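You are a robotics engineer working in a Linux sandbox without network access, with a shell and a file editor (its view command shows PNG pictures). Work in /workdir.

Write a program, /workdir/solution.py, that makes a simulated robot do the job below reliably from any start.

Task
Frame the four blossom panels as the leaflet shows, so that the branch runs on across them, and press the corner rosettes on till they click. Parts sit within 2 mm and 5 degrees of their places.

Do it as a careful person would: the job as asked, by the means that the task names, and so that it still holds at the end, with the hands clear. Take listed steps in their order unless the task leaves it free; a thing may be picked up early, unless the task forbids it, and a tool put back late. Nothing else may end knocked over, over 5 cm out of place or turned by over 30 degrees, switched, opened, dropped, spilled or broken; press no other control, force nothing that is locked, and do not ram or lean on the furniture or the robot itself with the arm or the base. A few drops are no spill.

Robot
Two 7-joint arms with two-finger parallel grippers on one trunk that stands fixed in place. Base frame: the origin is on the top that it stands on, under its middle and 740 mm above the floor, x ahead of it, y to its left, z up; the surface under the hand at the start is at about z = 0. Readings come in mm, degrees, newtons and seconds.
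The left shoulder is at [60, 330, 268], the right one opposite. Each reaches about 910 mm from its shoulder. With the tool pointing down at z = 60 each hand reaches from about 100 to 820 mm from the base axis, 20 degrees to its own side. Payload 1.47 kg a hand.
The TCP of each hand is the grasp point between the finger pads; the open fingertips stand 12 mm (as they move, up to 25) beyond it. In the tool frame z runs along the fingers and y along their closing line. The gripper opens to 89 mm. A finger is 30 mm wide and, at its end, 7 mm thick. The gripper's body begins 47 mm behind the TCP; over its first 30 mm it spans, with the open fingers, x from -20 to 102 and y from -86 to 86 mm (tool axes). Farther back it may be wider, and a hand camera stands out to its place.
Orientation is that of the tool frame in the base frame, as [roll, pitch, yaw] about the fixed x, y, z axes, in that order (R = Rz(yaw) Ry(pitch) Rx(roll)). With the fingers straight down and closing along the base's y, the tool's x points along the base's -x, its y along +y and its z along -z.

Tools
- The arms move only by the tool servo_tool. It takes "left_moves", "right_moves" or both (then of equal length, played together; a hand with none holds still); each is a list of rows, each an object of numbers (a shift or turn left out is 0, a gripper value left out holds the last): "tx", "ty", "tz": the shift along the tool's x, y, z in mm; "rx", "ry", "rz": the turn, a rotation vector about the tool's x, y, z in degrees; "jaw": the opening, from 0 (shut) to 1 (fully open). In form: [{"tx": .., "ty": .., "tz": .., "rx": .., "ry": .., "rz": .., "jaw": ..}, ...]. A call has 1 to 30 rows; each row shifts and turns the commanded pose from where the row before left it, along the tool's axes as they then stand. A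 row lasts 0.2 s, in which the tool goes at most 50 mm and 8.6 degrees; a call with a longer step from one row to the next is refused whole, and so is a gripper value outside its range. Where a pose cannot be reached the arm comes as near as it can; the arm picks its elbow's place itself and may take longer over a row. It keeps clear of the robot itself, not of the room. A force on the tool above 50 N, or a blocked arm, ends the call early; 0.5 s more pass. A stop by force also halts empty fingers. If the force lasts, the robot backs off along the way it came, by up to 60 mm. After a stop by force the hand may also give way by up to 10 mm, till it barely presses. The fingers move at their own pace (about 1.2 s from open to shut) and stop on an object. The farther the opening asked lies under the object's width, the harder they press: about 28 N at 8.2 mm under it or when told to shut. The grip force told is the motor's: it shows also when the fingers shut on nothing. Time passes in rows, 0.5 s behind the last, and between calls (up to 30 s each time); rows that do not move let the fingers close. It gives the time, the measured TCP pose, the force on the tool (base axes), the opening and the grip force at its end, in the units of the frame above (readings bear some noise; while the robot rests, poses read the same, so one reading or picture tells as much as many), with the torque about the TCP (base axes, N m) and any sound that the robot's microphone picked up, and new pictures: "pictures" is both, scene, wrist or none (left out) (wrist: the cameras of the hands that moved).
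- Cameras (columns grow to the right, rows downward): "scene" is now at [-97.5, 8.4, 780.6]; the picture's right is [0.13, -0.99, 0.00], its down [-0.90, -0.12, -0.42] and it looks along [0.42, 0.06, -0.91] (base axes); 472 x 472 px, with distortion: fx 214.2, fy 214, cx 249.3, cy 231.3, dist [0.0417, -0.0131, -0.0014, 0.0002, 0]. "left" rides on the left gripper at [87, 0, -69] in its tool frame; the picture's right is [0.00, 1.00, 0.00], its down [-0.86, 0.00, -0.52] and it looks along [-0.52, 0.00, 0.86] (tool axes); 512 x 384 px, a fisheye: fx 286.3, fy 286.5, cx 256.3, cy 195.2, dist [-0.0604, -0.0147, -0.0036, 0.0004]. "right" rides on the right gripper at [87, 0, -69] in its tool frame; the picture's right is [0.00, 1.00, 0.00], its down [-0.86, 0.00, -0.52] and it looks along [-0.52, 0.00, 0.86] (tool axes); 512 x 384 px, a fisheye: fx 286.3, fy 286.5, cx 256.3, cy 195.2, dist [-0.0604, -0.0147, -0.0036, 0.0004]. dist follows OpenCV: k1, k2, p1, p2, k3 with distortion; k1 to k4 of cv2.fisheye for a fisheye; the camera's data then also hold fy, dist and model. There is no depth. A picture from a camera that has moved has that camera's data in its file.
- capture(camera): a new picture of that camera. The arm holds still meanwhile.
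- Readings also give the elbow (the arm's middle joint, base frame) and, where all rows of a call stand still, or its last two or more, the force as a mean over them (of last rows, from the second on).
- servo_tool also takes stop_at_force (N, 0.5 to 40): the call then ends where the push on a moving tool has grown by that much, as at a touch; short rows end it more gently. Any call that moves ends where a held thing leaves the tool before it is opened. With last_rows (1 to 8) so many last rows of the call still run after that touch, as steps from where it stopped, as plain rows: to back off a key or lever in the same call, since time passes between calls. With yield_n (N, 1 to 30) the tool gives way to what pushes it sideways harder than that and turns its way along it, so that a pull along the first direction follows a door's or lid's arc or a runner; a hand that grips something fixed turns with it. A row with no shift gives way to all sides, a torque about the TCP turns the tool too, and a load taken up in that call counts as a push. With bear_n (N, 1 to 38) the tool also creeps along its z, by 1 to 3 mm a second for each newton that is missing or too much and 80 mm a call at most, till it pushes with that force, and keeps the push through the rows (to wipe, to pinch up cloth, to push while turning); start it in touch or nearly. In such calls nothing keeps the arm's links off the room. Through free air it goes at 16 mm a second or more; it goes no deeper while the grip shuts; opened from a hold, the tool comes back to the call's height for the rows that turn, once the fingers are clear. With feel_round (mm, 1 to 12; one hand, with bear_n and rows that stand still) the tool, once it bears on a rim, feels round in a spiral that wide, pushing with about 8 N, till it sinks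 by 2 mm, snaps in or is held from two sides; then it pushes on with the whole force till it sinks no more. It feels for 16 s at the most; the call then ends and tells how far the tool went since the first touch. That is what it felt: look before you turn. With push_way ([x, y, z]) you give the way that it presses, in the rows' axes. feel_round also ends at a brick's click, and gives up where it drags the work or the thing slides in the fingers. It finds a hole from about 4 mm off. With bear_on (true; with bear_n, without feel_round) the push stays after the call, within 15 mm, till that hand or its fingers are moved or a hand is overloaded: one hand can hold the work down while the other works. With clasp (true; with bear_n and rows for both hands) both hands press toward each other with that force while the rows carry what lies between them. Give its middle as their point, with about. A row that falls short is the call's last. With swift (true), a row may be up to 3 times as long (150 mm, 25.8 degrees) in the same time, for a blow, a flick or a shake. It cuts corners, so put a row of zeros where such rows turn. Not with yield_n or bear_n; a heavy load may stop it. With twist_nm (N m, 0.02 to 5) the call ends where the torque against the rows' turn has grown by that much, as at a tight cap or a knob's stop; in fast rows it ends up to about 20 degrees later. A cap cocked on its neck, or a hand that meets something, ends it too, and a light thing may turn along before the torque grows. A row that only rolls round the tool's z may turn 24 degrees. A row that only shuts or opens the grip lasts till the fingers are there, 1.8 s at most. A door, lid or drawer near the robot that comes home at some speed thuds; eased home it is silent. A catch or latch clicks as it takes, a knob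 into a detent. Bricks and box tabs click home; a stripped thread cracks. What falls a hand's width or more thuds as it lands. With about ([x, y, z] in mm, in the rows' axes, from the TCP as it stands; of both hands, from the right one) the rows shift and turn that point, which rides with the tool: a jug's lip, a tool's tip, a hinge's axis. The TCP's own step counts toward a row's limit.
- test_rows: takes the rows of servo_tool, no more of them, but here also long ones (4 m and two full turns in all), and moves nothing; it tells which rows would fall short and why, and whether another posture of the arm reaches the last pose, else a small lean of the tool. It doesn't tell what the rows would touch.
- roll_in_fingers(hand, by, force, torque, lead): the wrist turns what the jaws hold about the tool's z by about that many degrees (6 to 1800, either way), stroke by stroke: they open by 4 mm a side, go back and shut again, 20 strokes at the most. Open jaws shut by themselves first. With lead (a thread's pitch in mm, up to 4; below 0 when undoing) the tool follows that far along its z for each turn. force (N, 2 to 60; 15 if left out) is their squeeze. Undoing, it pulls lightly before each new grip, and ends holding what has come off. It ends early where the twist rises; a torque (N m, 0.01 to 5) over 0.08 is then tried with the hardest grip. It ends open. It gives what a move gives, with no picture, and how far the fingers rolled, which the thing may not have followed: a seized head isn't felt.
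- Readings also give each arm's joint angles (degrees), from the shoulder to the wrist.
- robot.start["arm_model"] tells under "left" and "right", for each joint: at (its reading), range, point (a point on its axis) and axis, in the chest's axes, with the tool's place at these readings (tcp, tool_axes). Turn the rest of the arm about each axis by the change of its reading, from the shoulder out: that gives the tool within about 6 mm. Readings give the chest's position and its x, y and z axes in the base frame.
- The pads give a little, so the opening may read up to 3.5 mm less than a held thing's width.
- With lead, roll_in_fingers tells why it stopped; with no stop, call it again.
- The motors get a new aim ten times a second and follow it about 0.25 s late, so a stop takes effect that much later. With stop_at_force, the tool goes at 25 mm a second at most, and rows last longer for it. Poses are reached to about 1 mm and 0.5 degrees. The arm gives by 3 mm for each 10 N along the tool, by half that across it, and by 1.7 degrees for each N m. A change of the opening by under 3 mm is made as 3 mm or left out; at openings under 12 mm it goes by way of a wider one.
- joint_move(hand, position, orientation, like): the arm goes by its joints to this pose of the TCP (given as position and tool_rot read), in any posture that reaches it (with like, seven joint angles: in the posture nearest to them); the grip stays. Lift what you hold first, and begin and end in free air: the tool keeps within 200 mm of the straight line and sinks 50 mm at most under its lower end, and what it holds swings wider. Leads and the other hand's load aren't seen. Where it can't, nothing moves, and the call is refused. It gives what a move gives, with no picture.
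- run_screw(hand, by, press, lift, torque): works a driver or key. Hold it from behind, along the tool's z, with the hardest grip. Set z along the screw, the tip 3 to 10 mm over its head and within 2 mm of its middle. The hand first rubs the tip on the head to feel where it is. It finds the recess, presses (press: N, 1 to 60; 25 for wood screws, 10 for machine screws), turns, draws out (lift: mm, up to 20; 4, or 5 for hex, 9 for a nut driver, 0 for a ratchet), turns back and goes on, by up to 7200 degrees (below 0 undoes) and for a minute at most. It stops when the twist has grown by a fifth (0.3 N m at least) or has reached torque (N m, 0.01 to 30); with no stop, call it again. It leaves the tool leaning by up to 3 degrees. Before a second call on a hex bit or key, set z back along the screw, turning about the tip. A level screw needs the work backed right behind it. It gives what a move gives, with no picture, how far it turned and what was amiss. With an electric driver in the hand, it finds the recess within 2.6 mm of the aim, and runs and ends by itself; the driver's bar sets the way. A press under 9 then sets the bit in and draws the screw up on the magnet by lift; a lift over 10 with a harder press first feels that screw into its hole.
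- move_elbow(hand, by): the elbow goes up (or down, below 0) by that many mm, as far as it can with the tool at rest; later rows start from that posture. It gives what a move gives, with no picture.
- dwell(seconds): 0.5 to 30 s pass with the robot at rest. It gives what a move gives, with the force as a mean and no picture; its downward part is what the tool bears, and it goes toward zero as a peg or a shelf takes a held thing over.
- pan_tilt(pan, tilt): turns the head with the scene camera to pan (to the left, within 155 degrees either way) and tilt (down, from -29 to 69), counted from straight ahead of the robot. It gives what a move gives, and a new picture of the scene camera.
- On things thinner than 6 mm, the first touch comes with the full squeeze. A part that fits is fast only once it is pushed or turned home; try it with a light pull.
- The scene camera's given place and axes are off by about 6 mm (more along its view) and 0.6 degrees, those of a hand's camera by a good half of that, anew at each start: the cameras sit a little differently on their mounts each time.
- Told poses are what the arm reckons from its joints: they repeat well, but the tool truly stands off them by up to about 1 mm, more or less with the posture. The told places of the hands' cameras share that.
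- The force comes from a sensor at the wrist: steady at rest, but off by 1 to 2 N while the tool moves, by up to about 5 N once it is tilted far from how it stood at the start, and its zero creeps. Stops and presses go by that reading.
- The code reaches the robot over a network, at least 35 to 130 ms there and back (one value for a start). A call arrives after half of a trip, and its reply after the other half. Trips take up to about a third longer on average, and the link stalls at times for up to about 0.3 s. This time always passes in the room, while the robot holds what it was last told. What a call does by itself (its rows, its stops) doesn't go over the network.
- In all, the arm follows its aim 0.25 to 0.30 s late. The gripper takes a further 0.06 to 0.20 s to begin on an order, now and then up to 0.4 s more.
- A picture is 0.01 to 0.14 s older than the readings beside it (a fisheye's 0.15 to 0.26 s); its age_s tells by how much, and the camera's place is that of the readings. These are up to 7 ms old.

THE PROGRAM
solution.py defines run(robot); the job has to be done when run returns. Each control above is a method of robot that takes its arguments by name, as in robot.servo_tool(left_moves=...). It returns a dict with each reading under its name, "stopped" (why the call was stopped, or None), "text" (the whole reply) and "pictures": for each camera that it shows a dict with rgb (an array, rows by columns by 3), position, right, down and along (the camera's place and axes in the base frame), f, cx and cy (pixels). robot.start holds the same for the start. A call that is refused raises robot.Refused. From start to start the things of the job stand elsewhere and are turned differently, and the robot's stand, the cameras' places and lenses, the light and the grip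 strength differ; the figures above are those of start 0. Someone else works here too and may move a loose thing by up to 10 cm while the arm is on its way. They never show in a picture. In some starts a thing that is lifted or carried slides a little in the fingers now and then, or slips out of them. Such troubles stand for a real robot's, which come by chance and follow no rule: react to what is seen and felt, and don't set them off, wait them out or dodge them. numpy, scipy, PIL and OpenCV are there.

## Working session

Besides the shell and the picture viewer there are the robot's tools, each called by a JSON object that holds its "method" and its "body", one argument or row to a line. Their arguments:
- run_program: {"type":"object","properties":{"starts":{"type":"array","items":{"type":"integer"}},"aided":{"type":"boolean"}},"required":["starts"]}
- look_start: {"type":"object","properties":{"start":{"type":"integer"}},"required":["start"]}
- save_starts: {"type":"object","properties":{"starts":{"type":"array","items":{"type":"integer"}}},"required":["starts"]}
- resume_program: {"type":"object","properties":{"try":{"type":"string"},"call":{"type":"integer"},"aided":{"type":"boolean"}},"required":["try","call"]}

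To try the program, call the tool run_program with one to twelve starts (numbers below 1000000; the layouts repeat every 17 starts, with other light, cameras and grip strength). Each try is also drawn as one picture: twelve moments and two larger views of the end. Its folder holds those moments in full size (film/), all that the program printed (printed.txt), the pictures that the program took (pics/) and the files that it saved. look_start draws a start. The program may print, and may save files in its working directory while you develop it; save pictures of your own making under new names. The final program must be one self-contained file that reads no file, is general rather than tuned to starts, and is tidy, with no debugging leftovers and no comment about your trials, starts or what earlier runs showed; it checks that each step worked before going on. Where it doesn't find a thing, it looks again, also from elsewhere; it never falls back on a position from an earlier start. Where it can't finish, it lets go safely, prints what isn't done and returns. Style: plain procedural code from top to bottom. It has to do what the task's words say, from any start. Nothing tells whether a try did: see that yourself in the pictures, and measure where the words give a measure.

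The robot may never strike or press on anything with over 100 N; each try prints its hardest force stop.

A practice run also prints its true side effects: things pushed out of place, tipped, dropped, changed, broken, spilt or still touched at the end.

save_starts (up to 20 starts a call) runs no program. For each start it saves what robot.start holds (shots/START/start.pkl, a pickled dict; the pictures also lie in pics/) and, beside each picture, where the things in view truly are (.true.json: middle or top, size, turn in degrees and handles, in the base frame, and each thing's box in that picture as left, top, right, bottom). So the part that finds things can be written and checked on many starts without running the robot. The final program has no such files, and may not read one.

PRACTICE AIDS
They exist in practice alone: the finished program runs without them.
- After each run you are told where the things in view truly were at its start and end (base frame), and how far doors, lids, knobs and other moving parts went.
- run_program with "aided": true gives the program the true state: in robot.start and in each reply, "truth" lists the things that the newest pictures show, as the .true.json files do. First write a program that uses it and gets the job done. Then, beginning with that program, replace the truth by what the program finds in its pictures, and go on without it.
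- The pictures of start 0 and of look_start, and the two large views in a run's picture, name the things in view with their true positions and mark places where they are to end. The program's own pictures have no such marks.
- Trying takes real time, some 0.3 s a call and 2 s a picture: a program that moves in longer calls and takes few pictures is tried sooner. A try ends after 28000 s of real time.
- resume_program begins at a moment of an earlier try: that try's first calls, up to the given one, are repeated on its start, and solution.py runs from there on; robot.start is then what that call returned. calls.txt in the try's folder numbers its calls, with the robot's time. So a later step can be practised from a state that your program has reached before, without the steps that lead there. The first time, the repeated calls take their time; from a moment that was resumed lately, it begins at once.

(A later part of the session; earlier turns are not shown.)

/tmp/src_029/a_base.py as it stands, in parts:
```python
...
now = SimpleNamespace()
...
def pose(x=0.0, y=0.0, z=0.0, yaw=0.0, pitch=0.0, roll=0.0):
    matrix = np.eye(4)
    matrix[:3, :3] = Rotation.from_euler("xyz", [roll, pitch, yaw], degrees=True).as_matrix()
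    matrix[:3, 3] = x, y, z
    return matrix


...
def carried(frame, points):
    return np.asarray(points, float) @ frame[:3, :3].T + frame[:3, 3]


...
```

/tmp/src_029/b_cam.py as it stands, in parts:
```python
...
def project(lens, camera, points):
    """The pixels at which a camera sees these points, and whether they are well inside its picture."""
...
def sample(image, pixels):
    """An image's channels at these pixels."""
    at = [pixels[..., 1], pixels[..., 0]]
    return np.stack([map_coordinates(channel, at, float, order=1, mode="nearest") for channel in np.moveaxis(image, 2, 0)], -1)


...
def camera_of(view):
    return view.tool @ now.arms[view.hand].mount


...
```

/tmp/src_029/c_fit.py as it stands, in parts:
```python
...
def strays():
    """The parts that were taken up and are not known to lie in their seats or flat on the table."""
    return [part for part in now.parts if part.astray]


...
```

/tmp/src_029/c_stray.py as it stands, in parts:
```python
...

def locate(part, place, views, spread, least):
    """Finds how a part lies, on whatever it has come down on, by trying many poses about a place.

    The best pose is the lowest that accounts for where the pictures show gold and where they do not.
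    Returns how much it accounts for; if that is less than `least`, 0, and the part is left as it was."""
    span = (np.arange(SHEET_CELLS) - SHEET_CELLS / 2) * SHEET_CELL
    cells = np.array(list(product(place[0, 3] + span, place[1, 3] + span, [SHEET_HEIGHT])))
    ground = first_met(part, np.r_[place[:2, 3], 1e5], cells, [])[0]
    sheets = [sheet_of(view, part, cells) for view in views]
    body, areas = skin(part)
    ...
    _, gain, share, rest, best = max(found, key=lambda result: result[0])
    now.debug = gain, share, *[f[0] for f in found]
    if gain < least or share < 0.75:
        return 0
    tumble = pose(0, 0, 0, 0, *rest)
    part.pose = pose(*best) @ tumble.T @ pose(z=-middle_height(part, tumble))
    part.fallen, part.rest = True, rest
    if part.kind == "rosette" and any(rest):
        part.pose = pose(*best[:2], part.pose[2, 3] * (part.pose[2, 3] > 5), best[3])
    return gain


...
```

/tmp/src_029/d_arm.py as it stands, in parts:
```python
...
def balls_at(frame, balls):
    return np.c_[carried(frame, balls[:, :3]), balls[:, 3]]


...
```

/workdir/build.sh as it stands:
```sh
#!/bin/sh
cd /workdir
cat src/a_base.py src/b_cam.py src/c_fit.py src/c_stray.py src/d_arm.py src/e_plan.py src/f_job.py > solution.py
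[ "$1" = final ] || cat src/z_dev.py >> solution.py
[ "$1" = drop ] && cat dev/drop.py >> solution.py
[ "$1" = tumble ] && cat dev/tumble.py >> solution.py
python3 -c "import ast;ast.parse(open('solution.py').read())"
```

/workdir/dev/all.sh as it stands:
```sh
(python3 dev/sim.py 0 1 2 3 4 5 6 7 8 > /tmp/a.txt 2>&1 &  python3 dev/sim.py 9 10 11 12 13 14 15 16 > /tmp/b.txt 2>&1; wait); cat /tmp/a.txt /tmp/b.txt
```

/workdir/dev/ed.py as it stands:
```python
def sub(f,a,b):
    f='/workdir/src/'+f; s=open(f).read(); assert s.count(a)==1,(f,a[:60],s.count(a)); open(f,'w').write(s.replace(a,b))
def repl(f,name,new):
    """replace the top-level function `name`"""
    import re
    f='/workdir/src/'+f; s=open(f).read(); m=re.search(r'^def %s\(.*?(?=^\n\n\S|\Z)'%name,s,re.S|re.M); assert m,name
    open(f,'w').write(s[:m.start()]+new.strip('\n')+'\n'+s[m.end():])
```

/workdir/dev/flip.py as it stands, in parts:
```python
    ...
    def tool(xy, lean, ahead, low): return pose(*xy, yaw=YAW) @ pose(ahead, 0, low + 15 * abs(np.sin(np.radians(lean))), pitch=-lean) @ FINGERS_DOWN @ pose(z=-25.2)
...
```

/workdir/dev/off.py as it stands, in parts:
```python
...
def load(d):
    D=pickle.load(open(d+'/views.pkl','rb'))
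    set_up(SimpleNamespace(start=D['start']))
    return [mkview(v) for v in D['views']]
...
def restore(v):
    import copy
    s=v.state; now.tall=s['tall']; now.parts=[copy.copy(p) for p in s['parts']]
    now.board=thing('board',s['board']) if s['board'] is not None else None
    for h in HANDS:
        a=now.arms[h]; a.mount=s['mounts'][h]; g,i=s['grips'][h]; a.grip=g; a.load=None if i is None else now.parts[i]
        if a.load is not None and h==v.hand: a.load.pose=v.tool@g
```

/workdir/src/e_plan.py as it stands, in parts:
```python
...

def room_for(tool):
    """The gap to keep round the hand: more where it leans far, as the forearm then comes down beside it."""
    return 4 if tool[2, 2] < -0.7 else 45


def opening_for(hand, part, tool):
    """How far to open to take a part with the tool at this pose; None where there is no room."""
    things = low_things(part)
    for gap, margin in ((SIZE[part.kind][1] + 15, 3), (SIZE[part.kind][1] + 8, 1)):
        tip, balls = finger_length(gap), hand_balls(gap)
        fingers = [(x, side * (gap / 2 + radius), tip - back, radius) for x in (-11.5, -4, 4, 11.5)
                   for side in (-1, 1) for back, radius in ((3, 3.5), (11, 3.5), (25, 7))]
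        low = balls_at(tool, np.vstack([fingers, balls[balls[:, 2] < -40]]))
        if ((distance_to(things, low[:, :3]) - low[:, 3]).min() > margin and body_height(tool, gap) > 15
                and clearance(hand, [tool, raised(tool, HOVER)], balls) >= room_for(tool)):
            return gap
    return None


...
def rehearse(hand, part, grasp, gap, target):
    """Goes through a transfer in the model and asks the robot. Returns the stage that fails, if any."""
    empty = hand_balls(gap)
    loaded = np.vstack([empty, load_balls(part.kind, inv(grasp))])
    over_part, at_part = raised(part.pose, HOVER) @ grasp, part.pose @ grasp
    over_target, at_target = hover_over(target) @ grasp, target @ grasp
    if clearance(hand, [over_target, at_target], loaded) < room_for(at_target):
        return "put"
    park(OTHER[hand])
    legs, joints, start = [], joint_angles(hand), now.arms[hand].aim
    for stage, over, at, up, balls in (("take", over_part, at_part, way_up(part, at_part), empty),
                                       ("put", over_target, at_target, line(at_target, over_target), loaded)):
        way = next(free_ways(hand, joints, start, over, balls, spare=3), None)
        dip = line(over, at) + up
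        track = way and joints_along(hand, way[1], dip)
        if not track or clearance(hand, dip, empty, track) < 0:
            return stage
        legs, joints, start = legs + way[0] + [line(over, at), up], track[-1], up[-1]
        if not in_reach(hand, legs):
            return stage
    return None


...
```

View /workdir/dev/a.png

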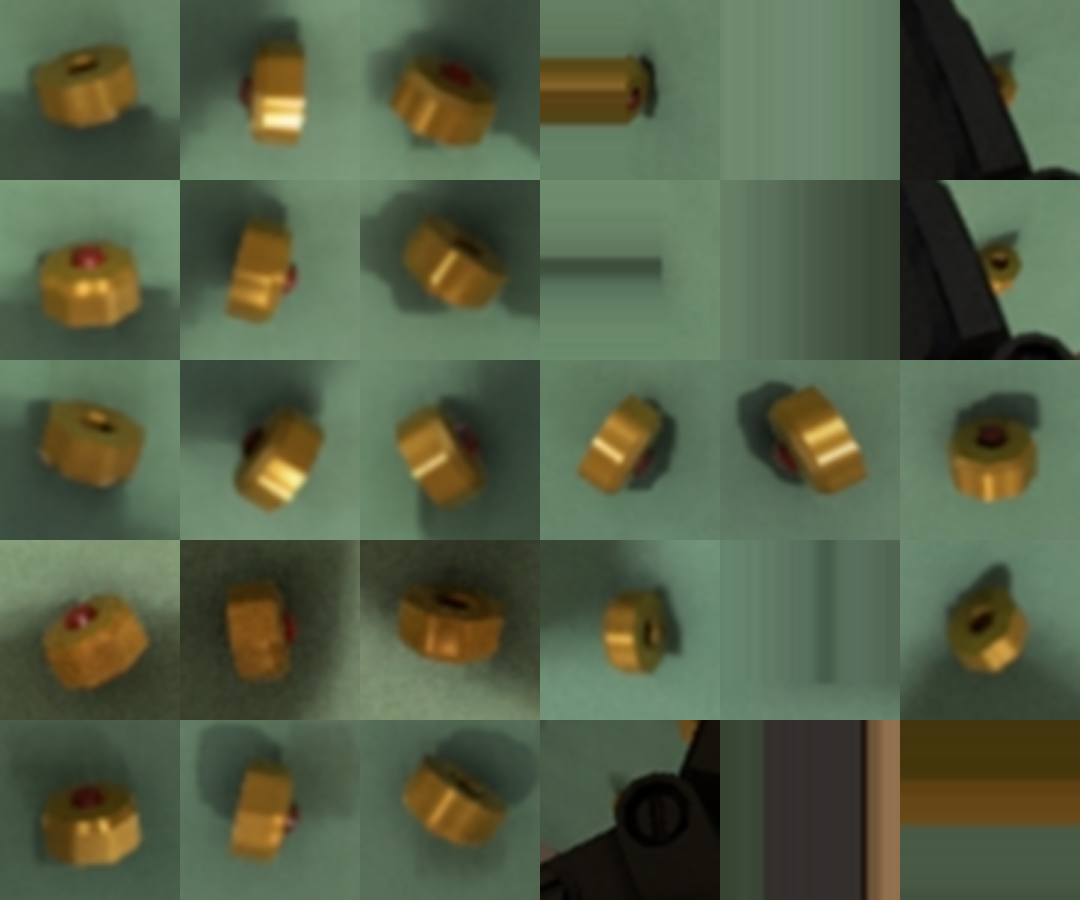

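```bash
cd /workdir && export PYTHONPATH=dev:$PYTHONPATH && python3 - <<'E'
from ed import *
sub('c_stray.py','''def locate(part, place, views, spread, least):
''','''def jewel_redness(frame, views):
    """How red the pictures are where the jewel of a rosette would be that stands on edge at this pose."""
    points, redness = carried(frame, list(product((6, 8), (-2, 0, 2), (10, 12, 14)))), 0
    for view in views:
        pixels, seen = project(view.lens, camera_of(view), points)
        tint = sample(view.tint, pixels) - now.arms[view.hand].table_tint
        redness += seen @ np.maximum(tint.sum(1) - 0.5, 0)
    return redness


def locate(part, place, views, spread, least):
''')
sub('c_stray.py','''        part.pose = pose(*best[:2], part.pose[2, 3] * (part.pose[2, 3] > 5), best[3])
''','''        frames = [pose(*best[:2], part.pose[2, 3] * (part.pose[2, 3] > 5), best[3] + turn) for turn in (0, 180)]
        part.pose = max(frames, key=lambda frame: jewel_redness(frame, views))
''')
sub('e_plan.py','''        low = balls_at(tool, np.vstack([fingers, balls[balls[:, 2] < -40]]))
''','''        low = balls_at(tool, np.vstack([fingers, balls[balls[:, 2] < -40] + (0, 0, 0, 12 * leans_far(tool))]))
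''')
repl('e_plan.py','room_for','''def leans_far(tool):
    """Such a hand needs more room, as its body and the forearm come down beside it."""
    return tool[2, 2] > -0.7
''')
sub('e_plan.py','>= room_for(tool))','>= 4 + 40 * leans_far(tool))')
sub('e_plan.py','< room_for(at_target)','< 4 + 40 * leans_far(at_target)')
E
./build.sh final; cat > /tmp/m.py <<'E'
from off import *
for r,i,ok in (('160',34,1),('160',46,0),('160',74,0),('161',43,1),('162',49,1),('162',61,1)):
    V=load('runs/030_start'+r); restore(V[i]); p=strays()[0]
    views=V[i-5:i+1]
    import re
    L=[l for l in open('runs/030_start%s/log.txt'%r) if ' v%d LOCATE'%i in l][0]; n=[float(x) for x in re.findall(r'-?\d+\.?\d*',L)][-7:]
    f=pose(n[0],n[1],0,n[5]); print(r,i,ok,jewel_redness(f,views),jewel_redness(f@pose(yaw=180),views))
E
python3 /tmp/m.py; grep -n -A8 "def leans_far" src/e_plan.py
```

```text
160 34 1 6.156302202338587 0.0
160 46 0 0.0 5.612514417967258
160 74 0 0.0 4.564273491565856
161 43 1 6.088067317017179 0.0
162 49 1 7.2647193841979325 0.0
162 61 1 4.5136466668532504 0.024520888298975252
71:def leans_far(tool):
72-    """Such a hand needs more room, as its body and the forearm come down beside it."""
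73-    return tool[2, 2] > -0.7
74-
75-
76-def opening_for(hand, part, tool):
77-    """How far to open to take a part with the tool at this pose; None where there is no room."""
78-    things = low_things(part)
79-    for gap, margin in ((SIZE[part.kind][1] + 15, 3), (SIZE[part.kind][1] + 8, 1)):
```

```bash
cd /workdir && ./build.sh final && sh dev/all.sh | grep -E "cpu|Error|REDO" | cut -c1-150; ./build.sh
```

```text
0 (10, 6) cpu 4 sim 468 bad 0 top 58 high rows 0 
1 (10, 6) cpu 3 sim 459 bad 0 top 58 high rows 0 
2 (10, 6) cpu 40 sim 497 bad 0 top 58 high rows 0 
3 (10, 6) cpu 2 sim 467 bad 0 top 58 high rows 0 
4 (10, 6) cpu 6 sim 499 bad 0 top 58 high rows 0 
5 (10, 6) cpu 6 sim 496 bad 0 top 58 high rows 0 
6 (10, 6) cpu 3 sim 476 bad 0 top 58 high rows 0 
7 (10, 6) cpu 3 sim 487 bad 0 top 58 high rows 0 
8 (10, 6) cpu 3 sim 509 bad 0 top 58 high rows 0 
9 (9, 6) cpu 3 sim 475 bad 0 top 164 high rows 51 
10 (7, 6) cpu 6 sim 460 bad 0 top 58 high rows 0 
11 (10, 6) cpu 6 sim 523 bad 0 top 58 high rows 0 
12 (10, 6) cpu 3 sim 445 bad 0 top 58 high rows 0 
13 (10, 6) cpu 3 sim 455 bad 0 top 58 high rows 0 
14 (7, 6) cpu 4 sim 458 bad 0 top 58 high rows 0 
15 (10, 6) cpu 2 sim 442 bad 0 top 58 high rows 0 
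16 (10, 6) cpu 4 sim 541 bad 0 top 166 high rows 11 
```

{"method": "run_program", "body": {
  "starts": [163,164,165,166,167,168,169,170,171,172,177,178],
  "aided": true
}}

```text
start 163: the program ran to its end; ended at 946 s after 728 calls; force stops 0; side effects: none; picture: runs/031_start163/film.png
truly, at the start (base frame, mm): frame back board middle [449.0, 140.0, 20.0], turned -140.0 degrees; white blossom panel middle [203.0, -307.0, 9.0], turned -62.0 degrees; pink blossom panel middle [256.0, -100.0, 9.0], turned -42.0 degrees; red blossom panel middle [438.0, -137.0, 9.0], turned -144.0 degrees; blue blossom panel middle [240.0, 326.0, 9.0], turned 162.0 degrees; long gilt moulding middle [557.0, 303.0, 10.0], turned -49.0 degrees; short gilt moulding middle [726.0, 483.0, 10.0], turned 153.0 degrees; long gilt moulding middle [598.0, 355.0, 10.0], turned -42.0 degrees; short gilt moulding middle [647.0, 435.0, 10.0], turned -54.0 degrees; corner rosette middle [195.0, 193.0, 8.0], turned 139.0 degrees; corner rosette middle [193.0, -53.0, 8.0], turned -13.0 degrees; corner rosette middle [139.0, 72.0, 8.0], turned 21.0 degrees; corner rosette middle [432.0, -235.0, 8.0], turned 90.0 degrees; leaflet middle [705.0, 54.0, 133.0], turned -131.0 degrees
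truly, at the end (base frame, mm): frame back board middle [449.0, 140.0, 20.0], turned -140.0 degrees; white blossom panel middle [520.0, 201.0, 18.0], turned -140.0 degrees; pink blossom panel middle [473.0, 160.0, 18.0], turned -140.0 degrees; red blossom panel middle [425.0, 120.0, 18.0], turned -140.0 degrees; blue blossom panel middle [377.0, 82.0, 18.0], turned -140.0 degrees; long gilt moulding middle [392.0, 207.0, 22.0], turned 40.0 degrees; short gilt moulding middle [347.0, 53.0, 22.0], turned -50.0 degrees; long gilt moulding middle [506.0, 72.0, 22.0], turned 40.0 degrees; short gilt moulding middle [551.0, 227.0, 22.0], turned -50.0 degrees; corner rosette middle [495.0, 294.0, 40.0], turned 173.0 degrees; corner rosette middle [290.0, 120.0, 40.0], turned -3.0 degrees; corner rosette middle [608.0, 159.0, 40.0], turned 131.0 degrees; corner rosette middle [404.0, -14.0, 40.0], turned 131.0 degrees
Trouble: stopped in row 5 (left hand): the held thing left the tool; the commanded pose is now the measured one
Trouble: the fingers met something above the short
  946 v116 END cpu 61 {'panel': 4, 'long': 2, 'short': 2, 'rosette': 4}

start 164: the program ran to its end; ended at 1473 s after 969 calls; force stops 0; side effects: none; picture: runs/031_start164/film.png
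truly, at the start (base frame, mm): frame back board middle [330.0, -33.0, 20.0], turned -93.0 degrees; white blossom panel middle [472.0, -386.0, 9.0], turned -98.0 degrees; pink blossom panel middle [100.0, -189.0, 9.0], turned 105.0 degrees; red blossom panel middle [381.0, -273.0, 9.0], turned -83.0 degrees; blue blossom panel middle [195.0, -329.0, 9.0], turned -66.0 degrees; long gilt moulding middle [340.0, 150.0, 10.0], turned 0.0 degrees; short gilt moulding middle [343.0, 260.0, 10.0], turned 0.0 degrees; long gilt moulding middle [341.0, 205.0, 10.0], turned 5.0 degrees; short gilt moulding middle [139.0, 351.0, 10.0], turned 87.0 degrees; corner rosette middle [393.0, -490.0, 8.0], turned 53.0 degrees; corner rosette middle [306.0, -396.0, 8.0], turned 119.0 degrees; corner rosette middle [625.0, -423.0, 8.0], turned -172.0 degrees; corner rosette middle [530.0, -289.0, 8.0], turned -41.0 degrees; leaflet middle [610.0, -34.0, 133.0], turned -88.0 degrees
truly, at the end (base frame, mm): frame back board middle [329.0, -32.0, 20.0], turned -92.0 degrees; white blossom panel middle [333.0, 60.0, 18.0], turned -92.0 degrees; pink blossom panel middle [330.0, -2.0, 18.0], turned -92.0 degrees; red blossom panel middle [328.0, -64.0, 18.0], turned -92.0 degrees; blue blossom panel middle [323.0, -125.0, 18.0], turned -92.0 degrees; long gilt moulding middle [417.0, -36.0, 22.0], turned 88.0 degrees; short gilt moulding middle [324.0, -166.0, 22.0], turned -2.0 degrees; long gilt moulding middle [241.0, -29.0, 22.0], turned 88.0 degrees; short gilt moulding middle [334.0, 101.0, 22.0], turned -2.0 degrees; corner rosette middle [422.0, 98.0, 40.0], turned 134.0 degrees; corner rosette middle [246.0, 105.0, 40.0], turned -177.0 degrees; corner rosette middle [236.0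, -163.0, 40.0], turned -138.0 degrees; corner rosette middle [412.0, -170.0, 40.0], turned 41.0 degrees
Trouble: the fingers missed the panel
Trouble: stopped in row 9 (right hand): the held thing left the tool; the commanded pose is now the measured one
Trouble: the panel does not lie in its seat
Trouble: no panel found that a hand can take
Trouble: stopped in row 28 (left hand): the held thing left the tool; the commanded pose is now the measured one
 1472 v173 END cpu 128 {'panel': 4, 'long': 2, 'short': 2, 'rosette': 4}

start 165: the program ran to its end; ended at 792 s after 596 calls; force stops 0; side effects: none; picture: runs/031_start165/film.png
truly, at the start (base frame, mm): frame back board middle [266.0, 99.0, 20.0], turned 32.0 degrees; white blossom panel middle [597.0, -146.0, 9.0], turned 119.0 degrees; pink blossom panel middle [333.0, -168.0, 9.0], turned -139.0 degrees; red blossom panel middle [541.0, -361.0, 9.0], turned 13.0 degrees; blue blossom panel middle [284.0, -416.0, 9.0], turned 108.0 degrees; long gilt moulding middle [391.0, 296.0, 10.0], turned 3.0 degrees; short gilt moulding middle [357.0, 429.0, 10.0], turned -3.0 degrees; long gilt moulding middle [395.0, 365.0, 10.0], turned 5.0 degrees; short gilt moulding middle [394.0, 571.0, 10.0], turned -108.0 degrees; corner rosette middle [532.0, -32.0, 8.0], turned 167.0 degrees; corner rosette middle [174.0, -169.0, 8.0], turned 6.0 degrees; corner rosette middle [365.0, -322.0, 8.0], turned -50.0 degrees; corner rosette middle [287.0, -289.0, 8.0], turned -18.0 degrees; leaflet middle [661.0, 148.0, 133.0], turned -90.0 degrees
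truly, at the end (base frame, mm): frame back board middle [265.0, 98.0, 20.0], turned 31.0 degrees; white blossom panel middle [345.0, 146.0, 18.0], turned -149.0 degrees; pink blossom panel middle [293.0, 114.0, 18.0], turned -149.0 degrees; red blossom panel middle [239.0, 81.0, 18.0], turned -149.0 degrees; blue blossom panel middle [184.0, 52.0, 18.0], turned -149.0 degrees; long gilt moulding middle [312.0, 23.0, 22.0], turned 31.0 degrees; short gilt moulding middle [380.0, 168.0, 22.0], turned -59.0 degrees; long gilt moulding middle [220.0, 173.0, 22.0], turned 31.0 degrees; short gilt moulding middle [150.0, 28.0, 22.0], turned 121.0 degrees; corner rosette middle [197.0, -47.0, 40.0], turned -104.0 degrees; corner rosette middle [426.0, 92.0, 40.0], turned 31.0 degrees; corner rosette middle [105.0, 104.0, 40.0], turned 32.0 degrees; corner rosette middle [334.0, 243.0, 40.0], turned 34.0 degrees
Trouble: the short is not where it was
  792 v110 END cpu 42 {'panel': 4, 'long': 2, 'short': 2, 'rosette': 4}

start 166: the program ran to its end; ended at 712 s after 501 calls; force stops 0; side effects: none; picture: runs/031_start166/film.png
truly, at the start (base frame, mm): frame back board middle [367.0, 66.0, 20.0], turned 79.0 degrees; white blossom panel middle [348.0, -322.0, 9.0], turned -151.0 degrees; pink blossom panel middle [150.0, 36.0, 9.0], turned -156.0 degrees; red blossom panel middle [414.0, -192.0, 9.0], turned 96.0 degrees; blue blossom panel middle [184.0, -204.0, 9.0], turned -73.0 degrees; long gilt moulding middle [280.0, 470.0, 10.0], turned -168.0 degrees; short gilt moulding middle [330.0, 316.0, 10.0], turned 0.0 degrees; long gilt moulding middle [319.0, 269.0, 10.0], turned 3.0 degrees; short gilt moulding middle [265.0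, 389.0, 10.0], turned -176.0 degrees; corner rosette middle [244.0, -365.0, 8.0], turned -44.0 degrees; corner rosette middle [528.0, -373.0, 8.0], turned 68.0 degrees; corner rosette middle [153.0, -76.0, 8.0], turned -15.0 degrees; corner rosette middle [332.0, -497.0, 8.0], turned 125.0 degrees; leaflet middle [607.0, 7.0, 133.0], turned -90.0 degrees
truly, at the end (base frame, mm): frame back board middle [367.0, 66.0, 20.0], turned 79.0 degrees; white blossom panel middle [385.0, 157.0, 18.0], turned -101.0 degrees; pink blossom panel middle [372.0, 96.0, 18.0], turned -101.0 degrees; red blossom panel middle [361.0, 36.0, 18.0], turned -101.0 degrees; blue blossom panel middle [346.0, -24.0, 18.0], turned -101.0 degrees; long gilt moulding middle [453.0, 48.0, 22.0], turned 79.0 degrees; short gilt moulding middle [340.0, -66.0, 22.0], turned -12.0 degrees; long gilt moulding middle [280.0, 84.0, 22.0], turned -101.0 degrees; short gilt moulding middle [393.0, 198.0, 22.0], turned 169.0 degrees; corner rosette middle [307.0, 215.0, 40.0], turned 125.0 degrees; corner rosette middle [480.0, 180.0, 40.0], turned 124.0 degrees; corner rosette middle [254.0, -48.0, 40.0], turned -12.0 degrees; corner rosette middle [426.0, -83.0, 40.0], turned -146.0 degrees
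  712 v89 END cpu 33 {'panel': 4, 'long': 2, 'short': 2, 'rosette': 4}

start 167: the program ran to its end; ended at 1309 s after 873 calls; force stops 0; side effects: none; picture: runs/031_start167/film.png
truly, at the start (base frame, mm): frame back board middle [357.0, 242.0, 20.0], turned 116.0 degrees; white blossom panel middle [211.0, -124.0, 9.0], turned -158.0 degrees; pink blossom panel middle [245.0, 39.0, 9.0], turned -139.0 degrees; red blossom panel middle [377.0, -127.0, 9.0], turned 31.0 degrees; blue blossom panel middle [76.0, 140.0, 9.0], turned -23.0 degrees; long gilt moulding middle [578.0, 284.0, 10.0], turned -50.0 degrees; short gilt moulding middle [761.0, 499.0, 10.0], turned -73.0 degrees; long gilt moulding middle [558.0, 400.0, 10.0], turned 142.0 degrees; short gilt moulding middle [700.0, 376.0, 10.0], turned -57.0 degrees; corner rosette middle [302.0, -291.0, 8.0], turned 56.0 degrees; corner rosette middle [45.0, -125.0, 8.0], turned 105.0 degrees; corner rosette middle [76.0, -53.0, 8.0], turned -77.0 degrees; corner rosette middle [137.0, -2.0, 8.0], turned 173.0 degrees; leaflet middle [650.0, -13.0, 133.0], turned -135.0 degrees
truly, at the end (base frame, mm): frame back board middle [355.0, 242.0, 20.0], turned 116.0 degrees; white blossom panel middle [315.0, 325.0, 18.0], turned -64.0 degrees; pink blossom panel middle [342.0, 270.0, 18.0], turned -64.0 degrees; red blossom panel middle [370.0, 215.0, 18.0], turned -64.0 degrees; blue blossom panel middle [394.0, 158.0, 18.0], turned -64.0 degrees; long gilt moulding middle [435.0, 280.0, 22.0], turned -64.0 degrees; short gilt moulding middle [296.0, 363.0, 22.0], turned -154.0 degrees; long gilt moulding middle [276.0, 203.0, 22.0], turned 116.0 degrees; short gilt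 moulding middle [414.0, 121.0, 22.0], turned 26.0 degrees; corner rosette middle [335.0, 83.0, 40.0], turned 117.0 degrees; corner rosette middle [376.0, 401.0, 40.0], turned -154.0 degrees; corner rosette middle [218.0, 324.0, 40.0], turned -150.0 degrees; corner rosette middle [493.0, 160.0, 40.0], turned 161.0 degrees
Trouble: stopped in row 5 (left hand): the held thing left the tool; the commanded pose is now the measured one
Trouble: the fingers missed the rosette
 1309 v145 END cpu 139 {'panel': 4, 'long': 2, 'short': 2, 'rosette': 4}

start 168: the program ran to its end; ended at 793 s after 568 calls; force stops 0; side effects: none; picture: runs/031_start168/film.png
truly, at the start (base frame, mm): frame back board middle [341.0, -5.0, 20.0], turned 95.0 degrees; white blossom panel middle [531.0, -380.0, 9.0], turned -176.0 degrees; pink blossom panel middle [391.0, -473.0, 9.0], turned 73.0 degrees; red blossom panel middle [502.0, -66.0, 9.0], turned 9.0 degrees; blue blossom panel middle [353.0, -299.0, 9.0], turned -63.0 degrees; long gilt moulding middle [351.0, 207.0, 10.0], turned 3.0 degrees; short gilt moulding middle [397.0, 327.0, 10.0], turned 0.0 degrees; long gilt moulding middle [400.0, 274.0, 10.0], turned 0.0 degrees; short gilt moulding middle [366.0, 390.0, 10.0], turned 178.0 degrees; corner rosette middle [232.0, -442.0, 8.0], turned 106.0 degrees; corner rosette middle [129.0, -18.0, 8.0], turned 51.0 degrees; corner rosette middle [529.0, -233.0, 8.0], turned -69.0 degrees; corner rosette middle [478.0, -194.0, 8.0], turned -89.0 degrees; leaflet middle [667.0, 84.0, 133.0], turned -91.0 degrees
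truly, at the end (base frame, mm): frame back board middle [341.0, -5.0, 20.0], turned 95.0 degrees; white blossom panel middle [333.0, 88.0, 18.0], turned -85.0 degrees; pink blossom panel middle [339.0, 26.0, 18.0], turned -85.0 degrees; red blossom panel middle [344.0, -36.0, 18.0], turned -85.0 degrees; blue blossom panel middle [346.0, -97.0, 18.0], turned -85.0 degrees; long gilt moulding middle [253.0, -12.0, 22.0], turned -85.0 degrees; short gilt moulding middle [330.0, 129.0, 22.0], turned 5.0 degrees; long gilt moulding middle [429.0, 3.0, 22.0], turned -85.0 degrees; short gilt moulding middle [352.0, -138.0, 22.0], turned -175.0 degrees; corner rosette middle [417.0, 136.0, 40.0], turned 140.0 degrees; corner rosette middle [264.0, -145.0, 40.0], turned 49.0 degrees; corner rosette middle [242.0, 122.0, 40.0], turned 5.0 degrees; corner rosette middle [440.0, -131.0, 40.0], turned -85.0 degrees
Trouble: the fingers met something above the panel
  793 v100 END cpu 38 {'panel': 4, 'long': 2, 'short': 2, 'rosette': 4}

start 169: the program ran to its end; ended at 1217 s after 817 calls; force stops 0; side effects: none; picture: runs/031_start169/film.png
truly, at the start (base frame, mm): frame back board middle [276.0, 19.0, 20.0], turned -12.0 degrees; white blossom panel middle [482.0, -297.0, 9.0], turned 94.0 degrees; pink blossom panel middle [210.0, -188.0, 9.0], turned -89.0 degrees; red blossom panel middle [616.0, -153.0, 9.0], turned 79.0 degrees; blue blossom panel middle [248.0, -408.0, 9.0], turned -166.0 degrees; long gilt moulding middle [397.0, 197.0, 10.0], turned 174.0 degrees; short gilt moulding middle [423.0, 337.0, 10.0], turned 3.0 degrees; long gilt moulding middle [399.0, 262.0, 10.0], turned 2.0 degrees; short gilt moulding middle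 [379.0, 442.0, 10.0], turned -148.0 degrees; corner rosette middle [405.0, -507.0, 8.0], turned -136.0 degrees; corner rosette middle [370.0, -277.0, 8.0], turned 0.0 degrees; corner rosette middle [380.0, -422.0, 8.0], turned -114.0 degrees; corner rosette middle [555.0, -413.0, 8.0], turned 9.0 degrees; leaflet middle [664.0, 113.0, 133.0], turned -91.0 degrees
truly, at the end (base frame, mm): frame back board middle [277.0, 19.0, 20.0], turned -12.0 degrees; white blossom panel middle [186.0, 38.0, 18.0], turned -12.0 degrees; pink blossom panel middle [246.0, 25.0, 18.0], turned -12.0 degrees; red blossom panel middle [308.0, 13.0, 18.0], turned -12.0 degrees; blue blossom panel middle [367.0, -3.0, 18.0], turned -12.0 degrees; long gilt moulding middle [259.0, -68.0, 22.0], turned 168.0 degrees; short gilt moulding middle [145.0, 46.0, 22.0], turned -102.0 degrees; long gilt moulding middle [295.0, 105.0, 22.0], turned -12.0 degrees; short gilt moulding middle [408.0, -9.0, 22.0], turned -102.0 degrees; corner rosette middle [164.0, 133.0, 40.0], turned -57.0 degrees; corner rosette middle [390.0, -95.0, 40.0], turned 33.0 degrees; corner rosette middle [426.0, 77.0, 40.0], turned -11.0 degrees; corner rosette middle [127.0, -40.0, 40.0], turned 34.0 degrees
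Trouble: stopped in row 7 (right hand): the held thing left the tool; the commanded pose is now the measured one
Trouble: stopped in row 5 (left hand): the held thing left the tool; the commanded pose is now the measured one
 1217 v149 END cpu 88 {'panel': 4, 'long': 2, 'short': 2, 'rosette': 4}

start 170: the program ran to its end; ended at 1157 s after 789 calls; force stops 0; side effects: none; picture: runs/031_start170/film.png
truly, at the start (base frame, mm): frame back board middle [266.0, 78.0, 20.0], turned -93.0 degrees; white blossom panel middle [507.0, -244.0, 9.0], turned -65.0 degrees; pink blossom panel middle [294.0, -148.0, 9.0], turned -101.0 degrees; red blossom panel middle [458.0, 55.0, 9.0], turned -4.0 degrees; blue blossom panel middle [487.0, -407.0, 9.0], turned 150.0 degrees; long gilt moulding middle [302.0, 278.0, 10.0], turned -3.0 degrees; short gilt moulding middle [351.0, 408.0, 10.0], turned 180.0 degrees; long gilt moulding middle [274.0, 360.0, 10.0], turned -3.0 degrees; short gilt moulding middle [339.0, 559.0, 10.0], turned 98.0 degrees; corner rosette middle [270.0, -314.0, 8.0], turned 31.0 degrees; corner rosette middle [63.0, -172.0, 8.0], turned -54.0 degrees; corner rosette middle [159.0, -206.0, 8.0], turned -160.0 degrees; corner rosette middle [331.0, -226.0, 8.0], turned 110.0 degrees; leaflet middle [665.0, 125.0, 133.0], turned -89.0 degrees
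truly, at the end (base frame, mm): frame back board middle [266.0, 78.0, 20.0], turned -93.0 degrees; white blossom panel middle [271.0, 171.0, 18.0], turned -93.0 degrees; pink blossom panel middle [267.0, 109.0, 18.0], turned -93.0 degrees; red blossom panel middle [264.0, 48.0, 18.0], turned -93.0 degrees; blue blossom panel middle [258.0, -14.0, 18.0], turned -93.0 degrees; long gilt moulding middle [354.0, 73.0, 22.0], turned -93.0 degrees; short gilt moulding middle [273.0, 212.0, 22.0], turned 177.0 degrees; long gilt moulding middle [177.0, 84.0, 22.0], turned -93.0 degrees; short gilt moulding middle [258.0, -55.0, 22.0], turned 177.0 degrees; corner rosette middle [346.0, -60.0, 40.0], turned 43.0 degrees; corner rosette middle [185.0, 217.0, 40.0], turned 177.0 degrees; corner rosette middle [361.0, 207.0, 40.0], turned 131.0 degrees; corner rosette middle [170.0, -50.0, 40.0], turned 133.0 degrees
Trouble: stopped in row 5 (left hand): the held thing left the tool; the commanded pose is now the measured one
Trouble: the short is not where it was
Trouble: stopped in row 5 (left hand): the held thing left the tool; the commanded pose is now the measured one
 1157 v138 END cpu 84 {'panel': 4, 'long': 2, 'short': 2, 'rosette': 4}

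start 171: the program ran to its end; ended at 1682 s after 1043 calls; force stops 0; side effects: none; picture: runs/031_start171/film.png
truly, at the start (base frame, mm): frame back board middle [330.0, 150.0, 20.0], turned -90.0 degrees; white blossom panel middle [441.0, -141.0, 9.0], turned 83.0 degrees; pink blossom panel middle [237.0, -82.0, 9.0], turned -61.0 degrees; red blossom panel middle [435.0, -52.0, 9.0], turned 84.0 degrees; blue blossom panel middle [254.0, -214.0, 9.0], turned -94.0 degrees; long gilt moulding middle [302.0, 346.0, 10.0], turned 7.0 degrees; short gilt moulding middle [373.0, 597.0, 10.0], turned -12.0 degrees; long gilt moulding middle [247.0, 443.0, 10.0], turned -13.0 degrees; short gilt moulding middle [308.0, 531.0, 10.0], turned 2.0 degrees; corner rosette middle [572.0, -201.0, 8.0], turned 155.0 degrees; corner rosette middle [124.0, 34.0, 8.0], turned -116.0 degrees; corner rosette middle [219.0, -339.0, 8.0], turned 140.0 degrees; corner rosette middle [358.0, -278.0, 8.0], turned 89.0 degrees; leaflet middle [618.0, 207.0, 133.0], turned -91.0 degrees
truly, at the end (base frame, mm): frame back board middle [329.0, 150.0, 20.0], turned -90.0 degrees; white blossom panel middle [329.0, 243.0, 18.0], turned -90.0 degrees; pink blossom panel middle [329.0, 180.0, 18.0], turned -90.0 degrees; red blossom panel middle [331.0, 119.0, 18.0], turned -90.0 degrees; blue blossom panel middle [328.0, 57.0, 18.0], turned -90.0 degrees; long gilt moulding middle [418.0, 150.0, 22.0], turned -89.0 degrees; short gilt moulding middle [328.0, 284.0, 22.0], turned 1.0 degrees; long gilt moulding middle [241.0, 149.0, 22.0], turned -90.0 degrees; short gilt moulding middle [331.0, 15.0, 22.0], turned 1.0 degrees; corner rosette middle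 [240.0, 283.0, 40.0], turned -89.0 degrees; corner rosette middle [416.0, 285.0, 40.0], turned -89.0 degrees; corner rosette middle [242.0, 15.0, 40.0], turned 46.0 degrees; corner rosette middle [418.0, 17.0, 40.0], turned 89.0 degrees
Trouble: stopped in row 5 (left hand): the held thing left the tool; the commanded pose is now the measured one
Trouble: stopped in row 12 (left hand): the held thing left the tool; the commanded pose is now the measured one
 1682 v170 END cpu 177 {'panel': 4, 'long': 2, 'short': 2, 'rosette': 4}

start 172: the program ran to its end; ended at 1006 s after 769 calls; force stops 0; side effects: none; picture: runs/031_start172/film.png
truly, at the start (base frame, mm): frame back board middle [341.0, 110.0, 20.0], turned 26.0 degrees; white blossom panel middle [394.0, -420.0, 9.0], turned -143.0 degrees; pink blossom panel middle [253.0, -101.0, 9.0], turned -87.0 degrees; red blossom panel middle [559.0, -193.0, 9.0], turned 75.0 degrees; blue blossom panel middle [349.0, -191.0, 9.0], turned -100.0 degrees; long gilt moulding middle [338.0, 309.0, 10.0], turned 2.0 degrees; short gilt moulding middle [380.0, 416.0, 10.0], turned 0.0 degrees; long gilt moulding middle [409.0, 369.0, 10.0], turned -1.0 degrees; short gilt moulding middle [409.0, 509.0, 10.0], turned -179.0 degrees; corner rosette middle [224.0, -221.0, 8.0], turned 158.0 degrees; corner rosette middle [360.0, -281.0, 8.0], turned -87.0 degrees; corner rosette middle [139.0, -256.0, 8.0], turned 124.0 degrees; corner rosette middle [526.0, -298.0, 8.0], turned 87.0 degrees; leaflet middle [659.0, 88.0, 133.0], turned -92.0 degrees
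truly, at the end (base frame, mm): frame back board middle [340.0, 109.0, 20.0], turned 26.0 degrees; white blossom panel middle [424.0, 150.0, 18.0], turned -154.0 degrees; pink blossom panel middle [368.0, 122.0, 18.0], turned -154.0 degrees; red blossom panel middle [312.0, 95.0, 18.0], turned -154.0 degrees; blue blossom panel middle [255.0, 71.0, 18.0], turned -154.0 degrees; long gilt moulding middle [378.0, 30.0, 22.0], turned 26.0 degrees; short gilt moulding middle [461.0, 168.0, 22.0], turned -64.0 degrees; long gilt moulding middle [302.0, 189.0, 22.0], turned 26.0 degrees; short gilt moulding middle [219.0, 51.0, 22.0], turned 116.0 degrees; corner rosette middle [258.0, -28.0, 40.0], turned -155.0 degrees; corner rosette middle [181.0, 130.0, 40.0], turned 24.0 degrees; corner rosette middle [499.0, 88.0, 40.0], turned -110.0 degrees; corner rosette middle [423.0, 247.0, 40.0], turned 115.0 degrees
Trouble: the fingers missed the rosette
 1006 v118 END cpu 99 {'panel': 4, 'long': 2, 'short': 2, 'rosette': 4}

start 177: the program ran to its end; ended at 827 s after 591 calls; force stops 0; side effects: none; picture: runs/031_start177/film.png
truly, at the start (base frame, mm): frame back board middle [236.0, -114.0, 20.0], turned 153.0 degrees; white blossom panel middle [668.0, -325.0, 9.0], turned 80.0 degrees; pink blossom panel middle [253.0, -321.0, 9.0], turned -80.0 degrees; red blossom panel middle [458.0, -376.0, 9.0], turned 76.0 degrees; blue blossom panel middle [190.0, -489.0, 9.0], turned 166.0 degrees; long gilt moulding middle [389.0, 90.0, 10.0], turned -8.0 degrees; short gilt moulding middle [357.0, 235.0, 10.0], turned -2.0 degrees; long gilt moulding middle [388.0, 160.0, 10.0], turned 4.0 degrees; short gilt moulding middle [274.0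, 385.0, 10.0], turned -134.0 degrees; corner rosette middle [446.0, -286.0, 8.0], turned 33.0 degrees; corner rosette middle [294.0, -480.0, 8.0], turned 82.0 degrees; corner rosette middle [271.0, -403.0, 8.0], turned -9.0 degrees; corner rosette middle [263.0, -543.0, 8.0], turned -142.0 degrees; leaflet middle [659.0, 16.0, 133.0], turned -90.0 degrees
truly, at the end (base frame, mm): frame back board middle [237.0, -115.0, 20.0], turned 153.0 degrees; white blossom panel middle [154.0, -72.0, 18.0], turned -27.0 degrees; pink blossom panel middle [210.0, -101.0, 18.0], turned -27.0 degrees; red blossom panel middle [265.0, -128.0, 18.0], turned -27.0 degrees; blue blossom panel middle [319.0, -160.0, 18.0], turned -27.0 degrees; long gilt moulding middle [277.0, -37.0, 22.0], turned -27.0 degrees; short gilt moulding middle [357.0, -176.0, 22.0], turned -117.0 degrees; long gilt moulding middle [197.0, -194.0, 22.0], turned -27.0 degrees; short gilt moulding middle [117.0, -54.0, 22.0], turned 63.0 degrees; corner rosette middle [158.0, 24.0, 40.0], turned 107.0 degrees; corner rosette middle [78.0, -132.0, 40.0], turned 154.0 degrees; corner rosette middle [316.0, -254.0, 40.0], turned 19.0 degrees; corner rosette middle [396.0, -98.0, 40.0], turned -72.0 degrees
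  827 v97 END cpu 39 {'panel': 4, 'long': 2, 'short': 2, 'rosette': 4}

start 178: the program ran to its end; ended at 1708 s after 1128 calls; force stops 0; side effects: none; picture: runs/031_start178/film.png
truly, at the start (base frame, mm): frame back board middle [338.0, -43.0, 20.0], turned -88.0 degrees; white blossom panel middle [513.0, -287.0, 9.0], turned 85.0 degrees; pink blossom panel middle [109.0, -14.0, 9.0], turned 158.0 degrees; red blossom panel middle [499.0, -426.0, 9.0], turned -105.0 degrees; blue blossom panel middle [301.0, -265.0, 9.0], turned 102.0 degrees; long gilt moulding middle [286.0, 207.0, 10.0], turned -1.0 degrees; short gilt moulding middle [352.0, 317.0, 10.0], turned 1.0 degrees; long gilt moulding middle [310.0, 260.0, 10.0], turned 179.0 degrees; short gilt moulding middle [325.0, 455.0, 10.0], turned 136.0 degrees; corner rosette middle [392.0, -383.0, 8.0], turned -94.0 degrees; corner rosette middle [189.0, -214.0, 8.0], turned 127.0 degrees; corner rosette middle [485.0, -172.0, 8.0], turned 25.0 degrees; corner rosette middle [233.0, -416.0, 8.0], turned 162.0 degrees; leaflet middle [621.0, 118.0, 133.0], turned -90.0 degrees
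truly, at the end (base frame, mm): frame back board middle [338.0, -43.0, 20.0], turned -88.0 degrees; white blossom panel middle [335.0, 50.0, 18.0], turned -88.0 degrees; pink blossom panel middle [337.0, -13.0, 18.0], turned -88.0 degrees; red blossom panel middle [340.0, -75.0, 18.0], turned -88.0 degrees; blue blossom panel middle [339.0, -137.0, 18.0], turned -88.0 degrees; long gilt moulding middle [250.0, -47.0, 22.0], turned -88.0 degrees; short gilt moulding middle [333.0, 90.0, 22.0], turned 2.0 degrees; long gilt moulding middle [426.0, -40.0, 22.0], turned 92.0 degrees; short gilt moulding middle [344.0, -178.0, 22.0], turned -178.0 degrees; corner rosette middle [432.0, -174.0, 40.0], turned -88.0 degrees; corner rosette middle [421.0, 94.0, 40.0], turned 95.0 degrees; corner rosette middle [245.0, 87.0, 40.0], turned 94.0 degrees; corner rosette middle [256.0, -181.0, 40.0], turned -176.0 degrees
Trouble: the fingers missed the panel
Trouble: stopped in row 5 (left hand): the held thing left the tool; the commanded pose is now the measured one
Trouble: the short does not sit in the fingers as it should
Trouble: stopped in row 5 (right hand): the held thing left the tool; the commanded pose is now the measured one
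Trouble: stopped in row 5 (right hand): the held thing left the tool; the commanded pose is now the measured one
 1708 v191 END cpu 150 {'panel': 4, 'long': 2, 'short': 2, 'rosette': 4}
```

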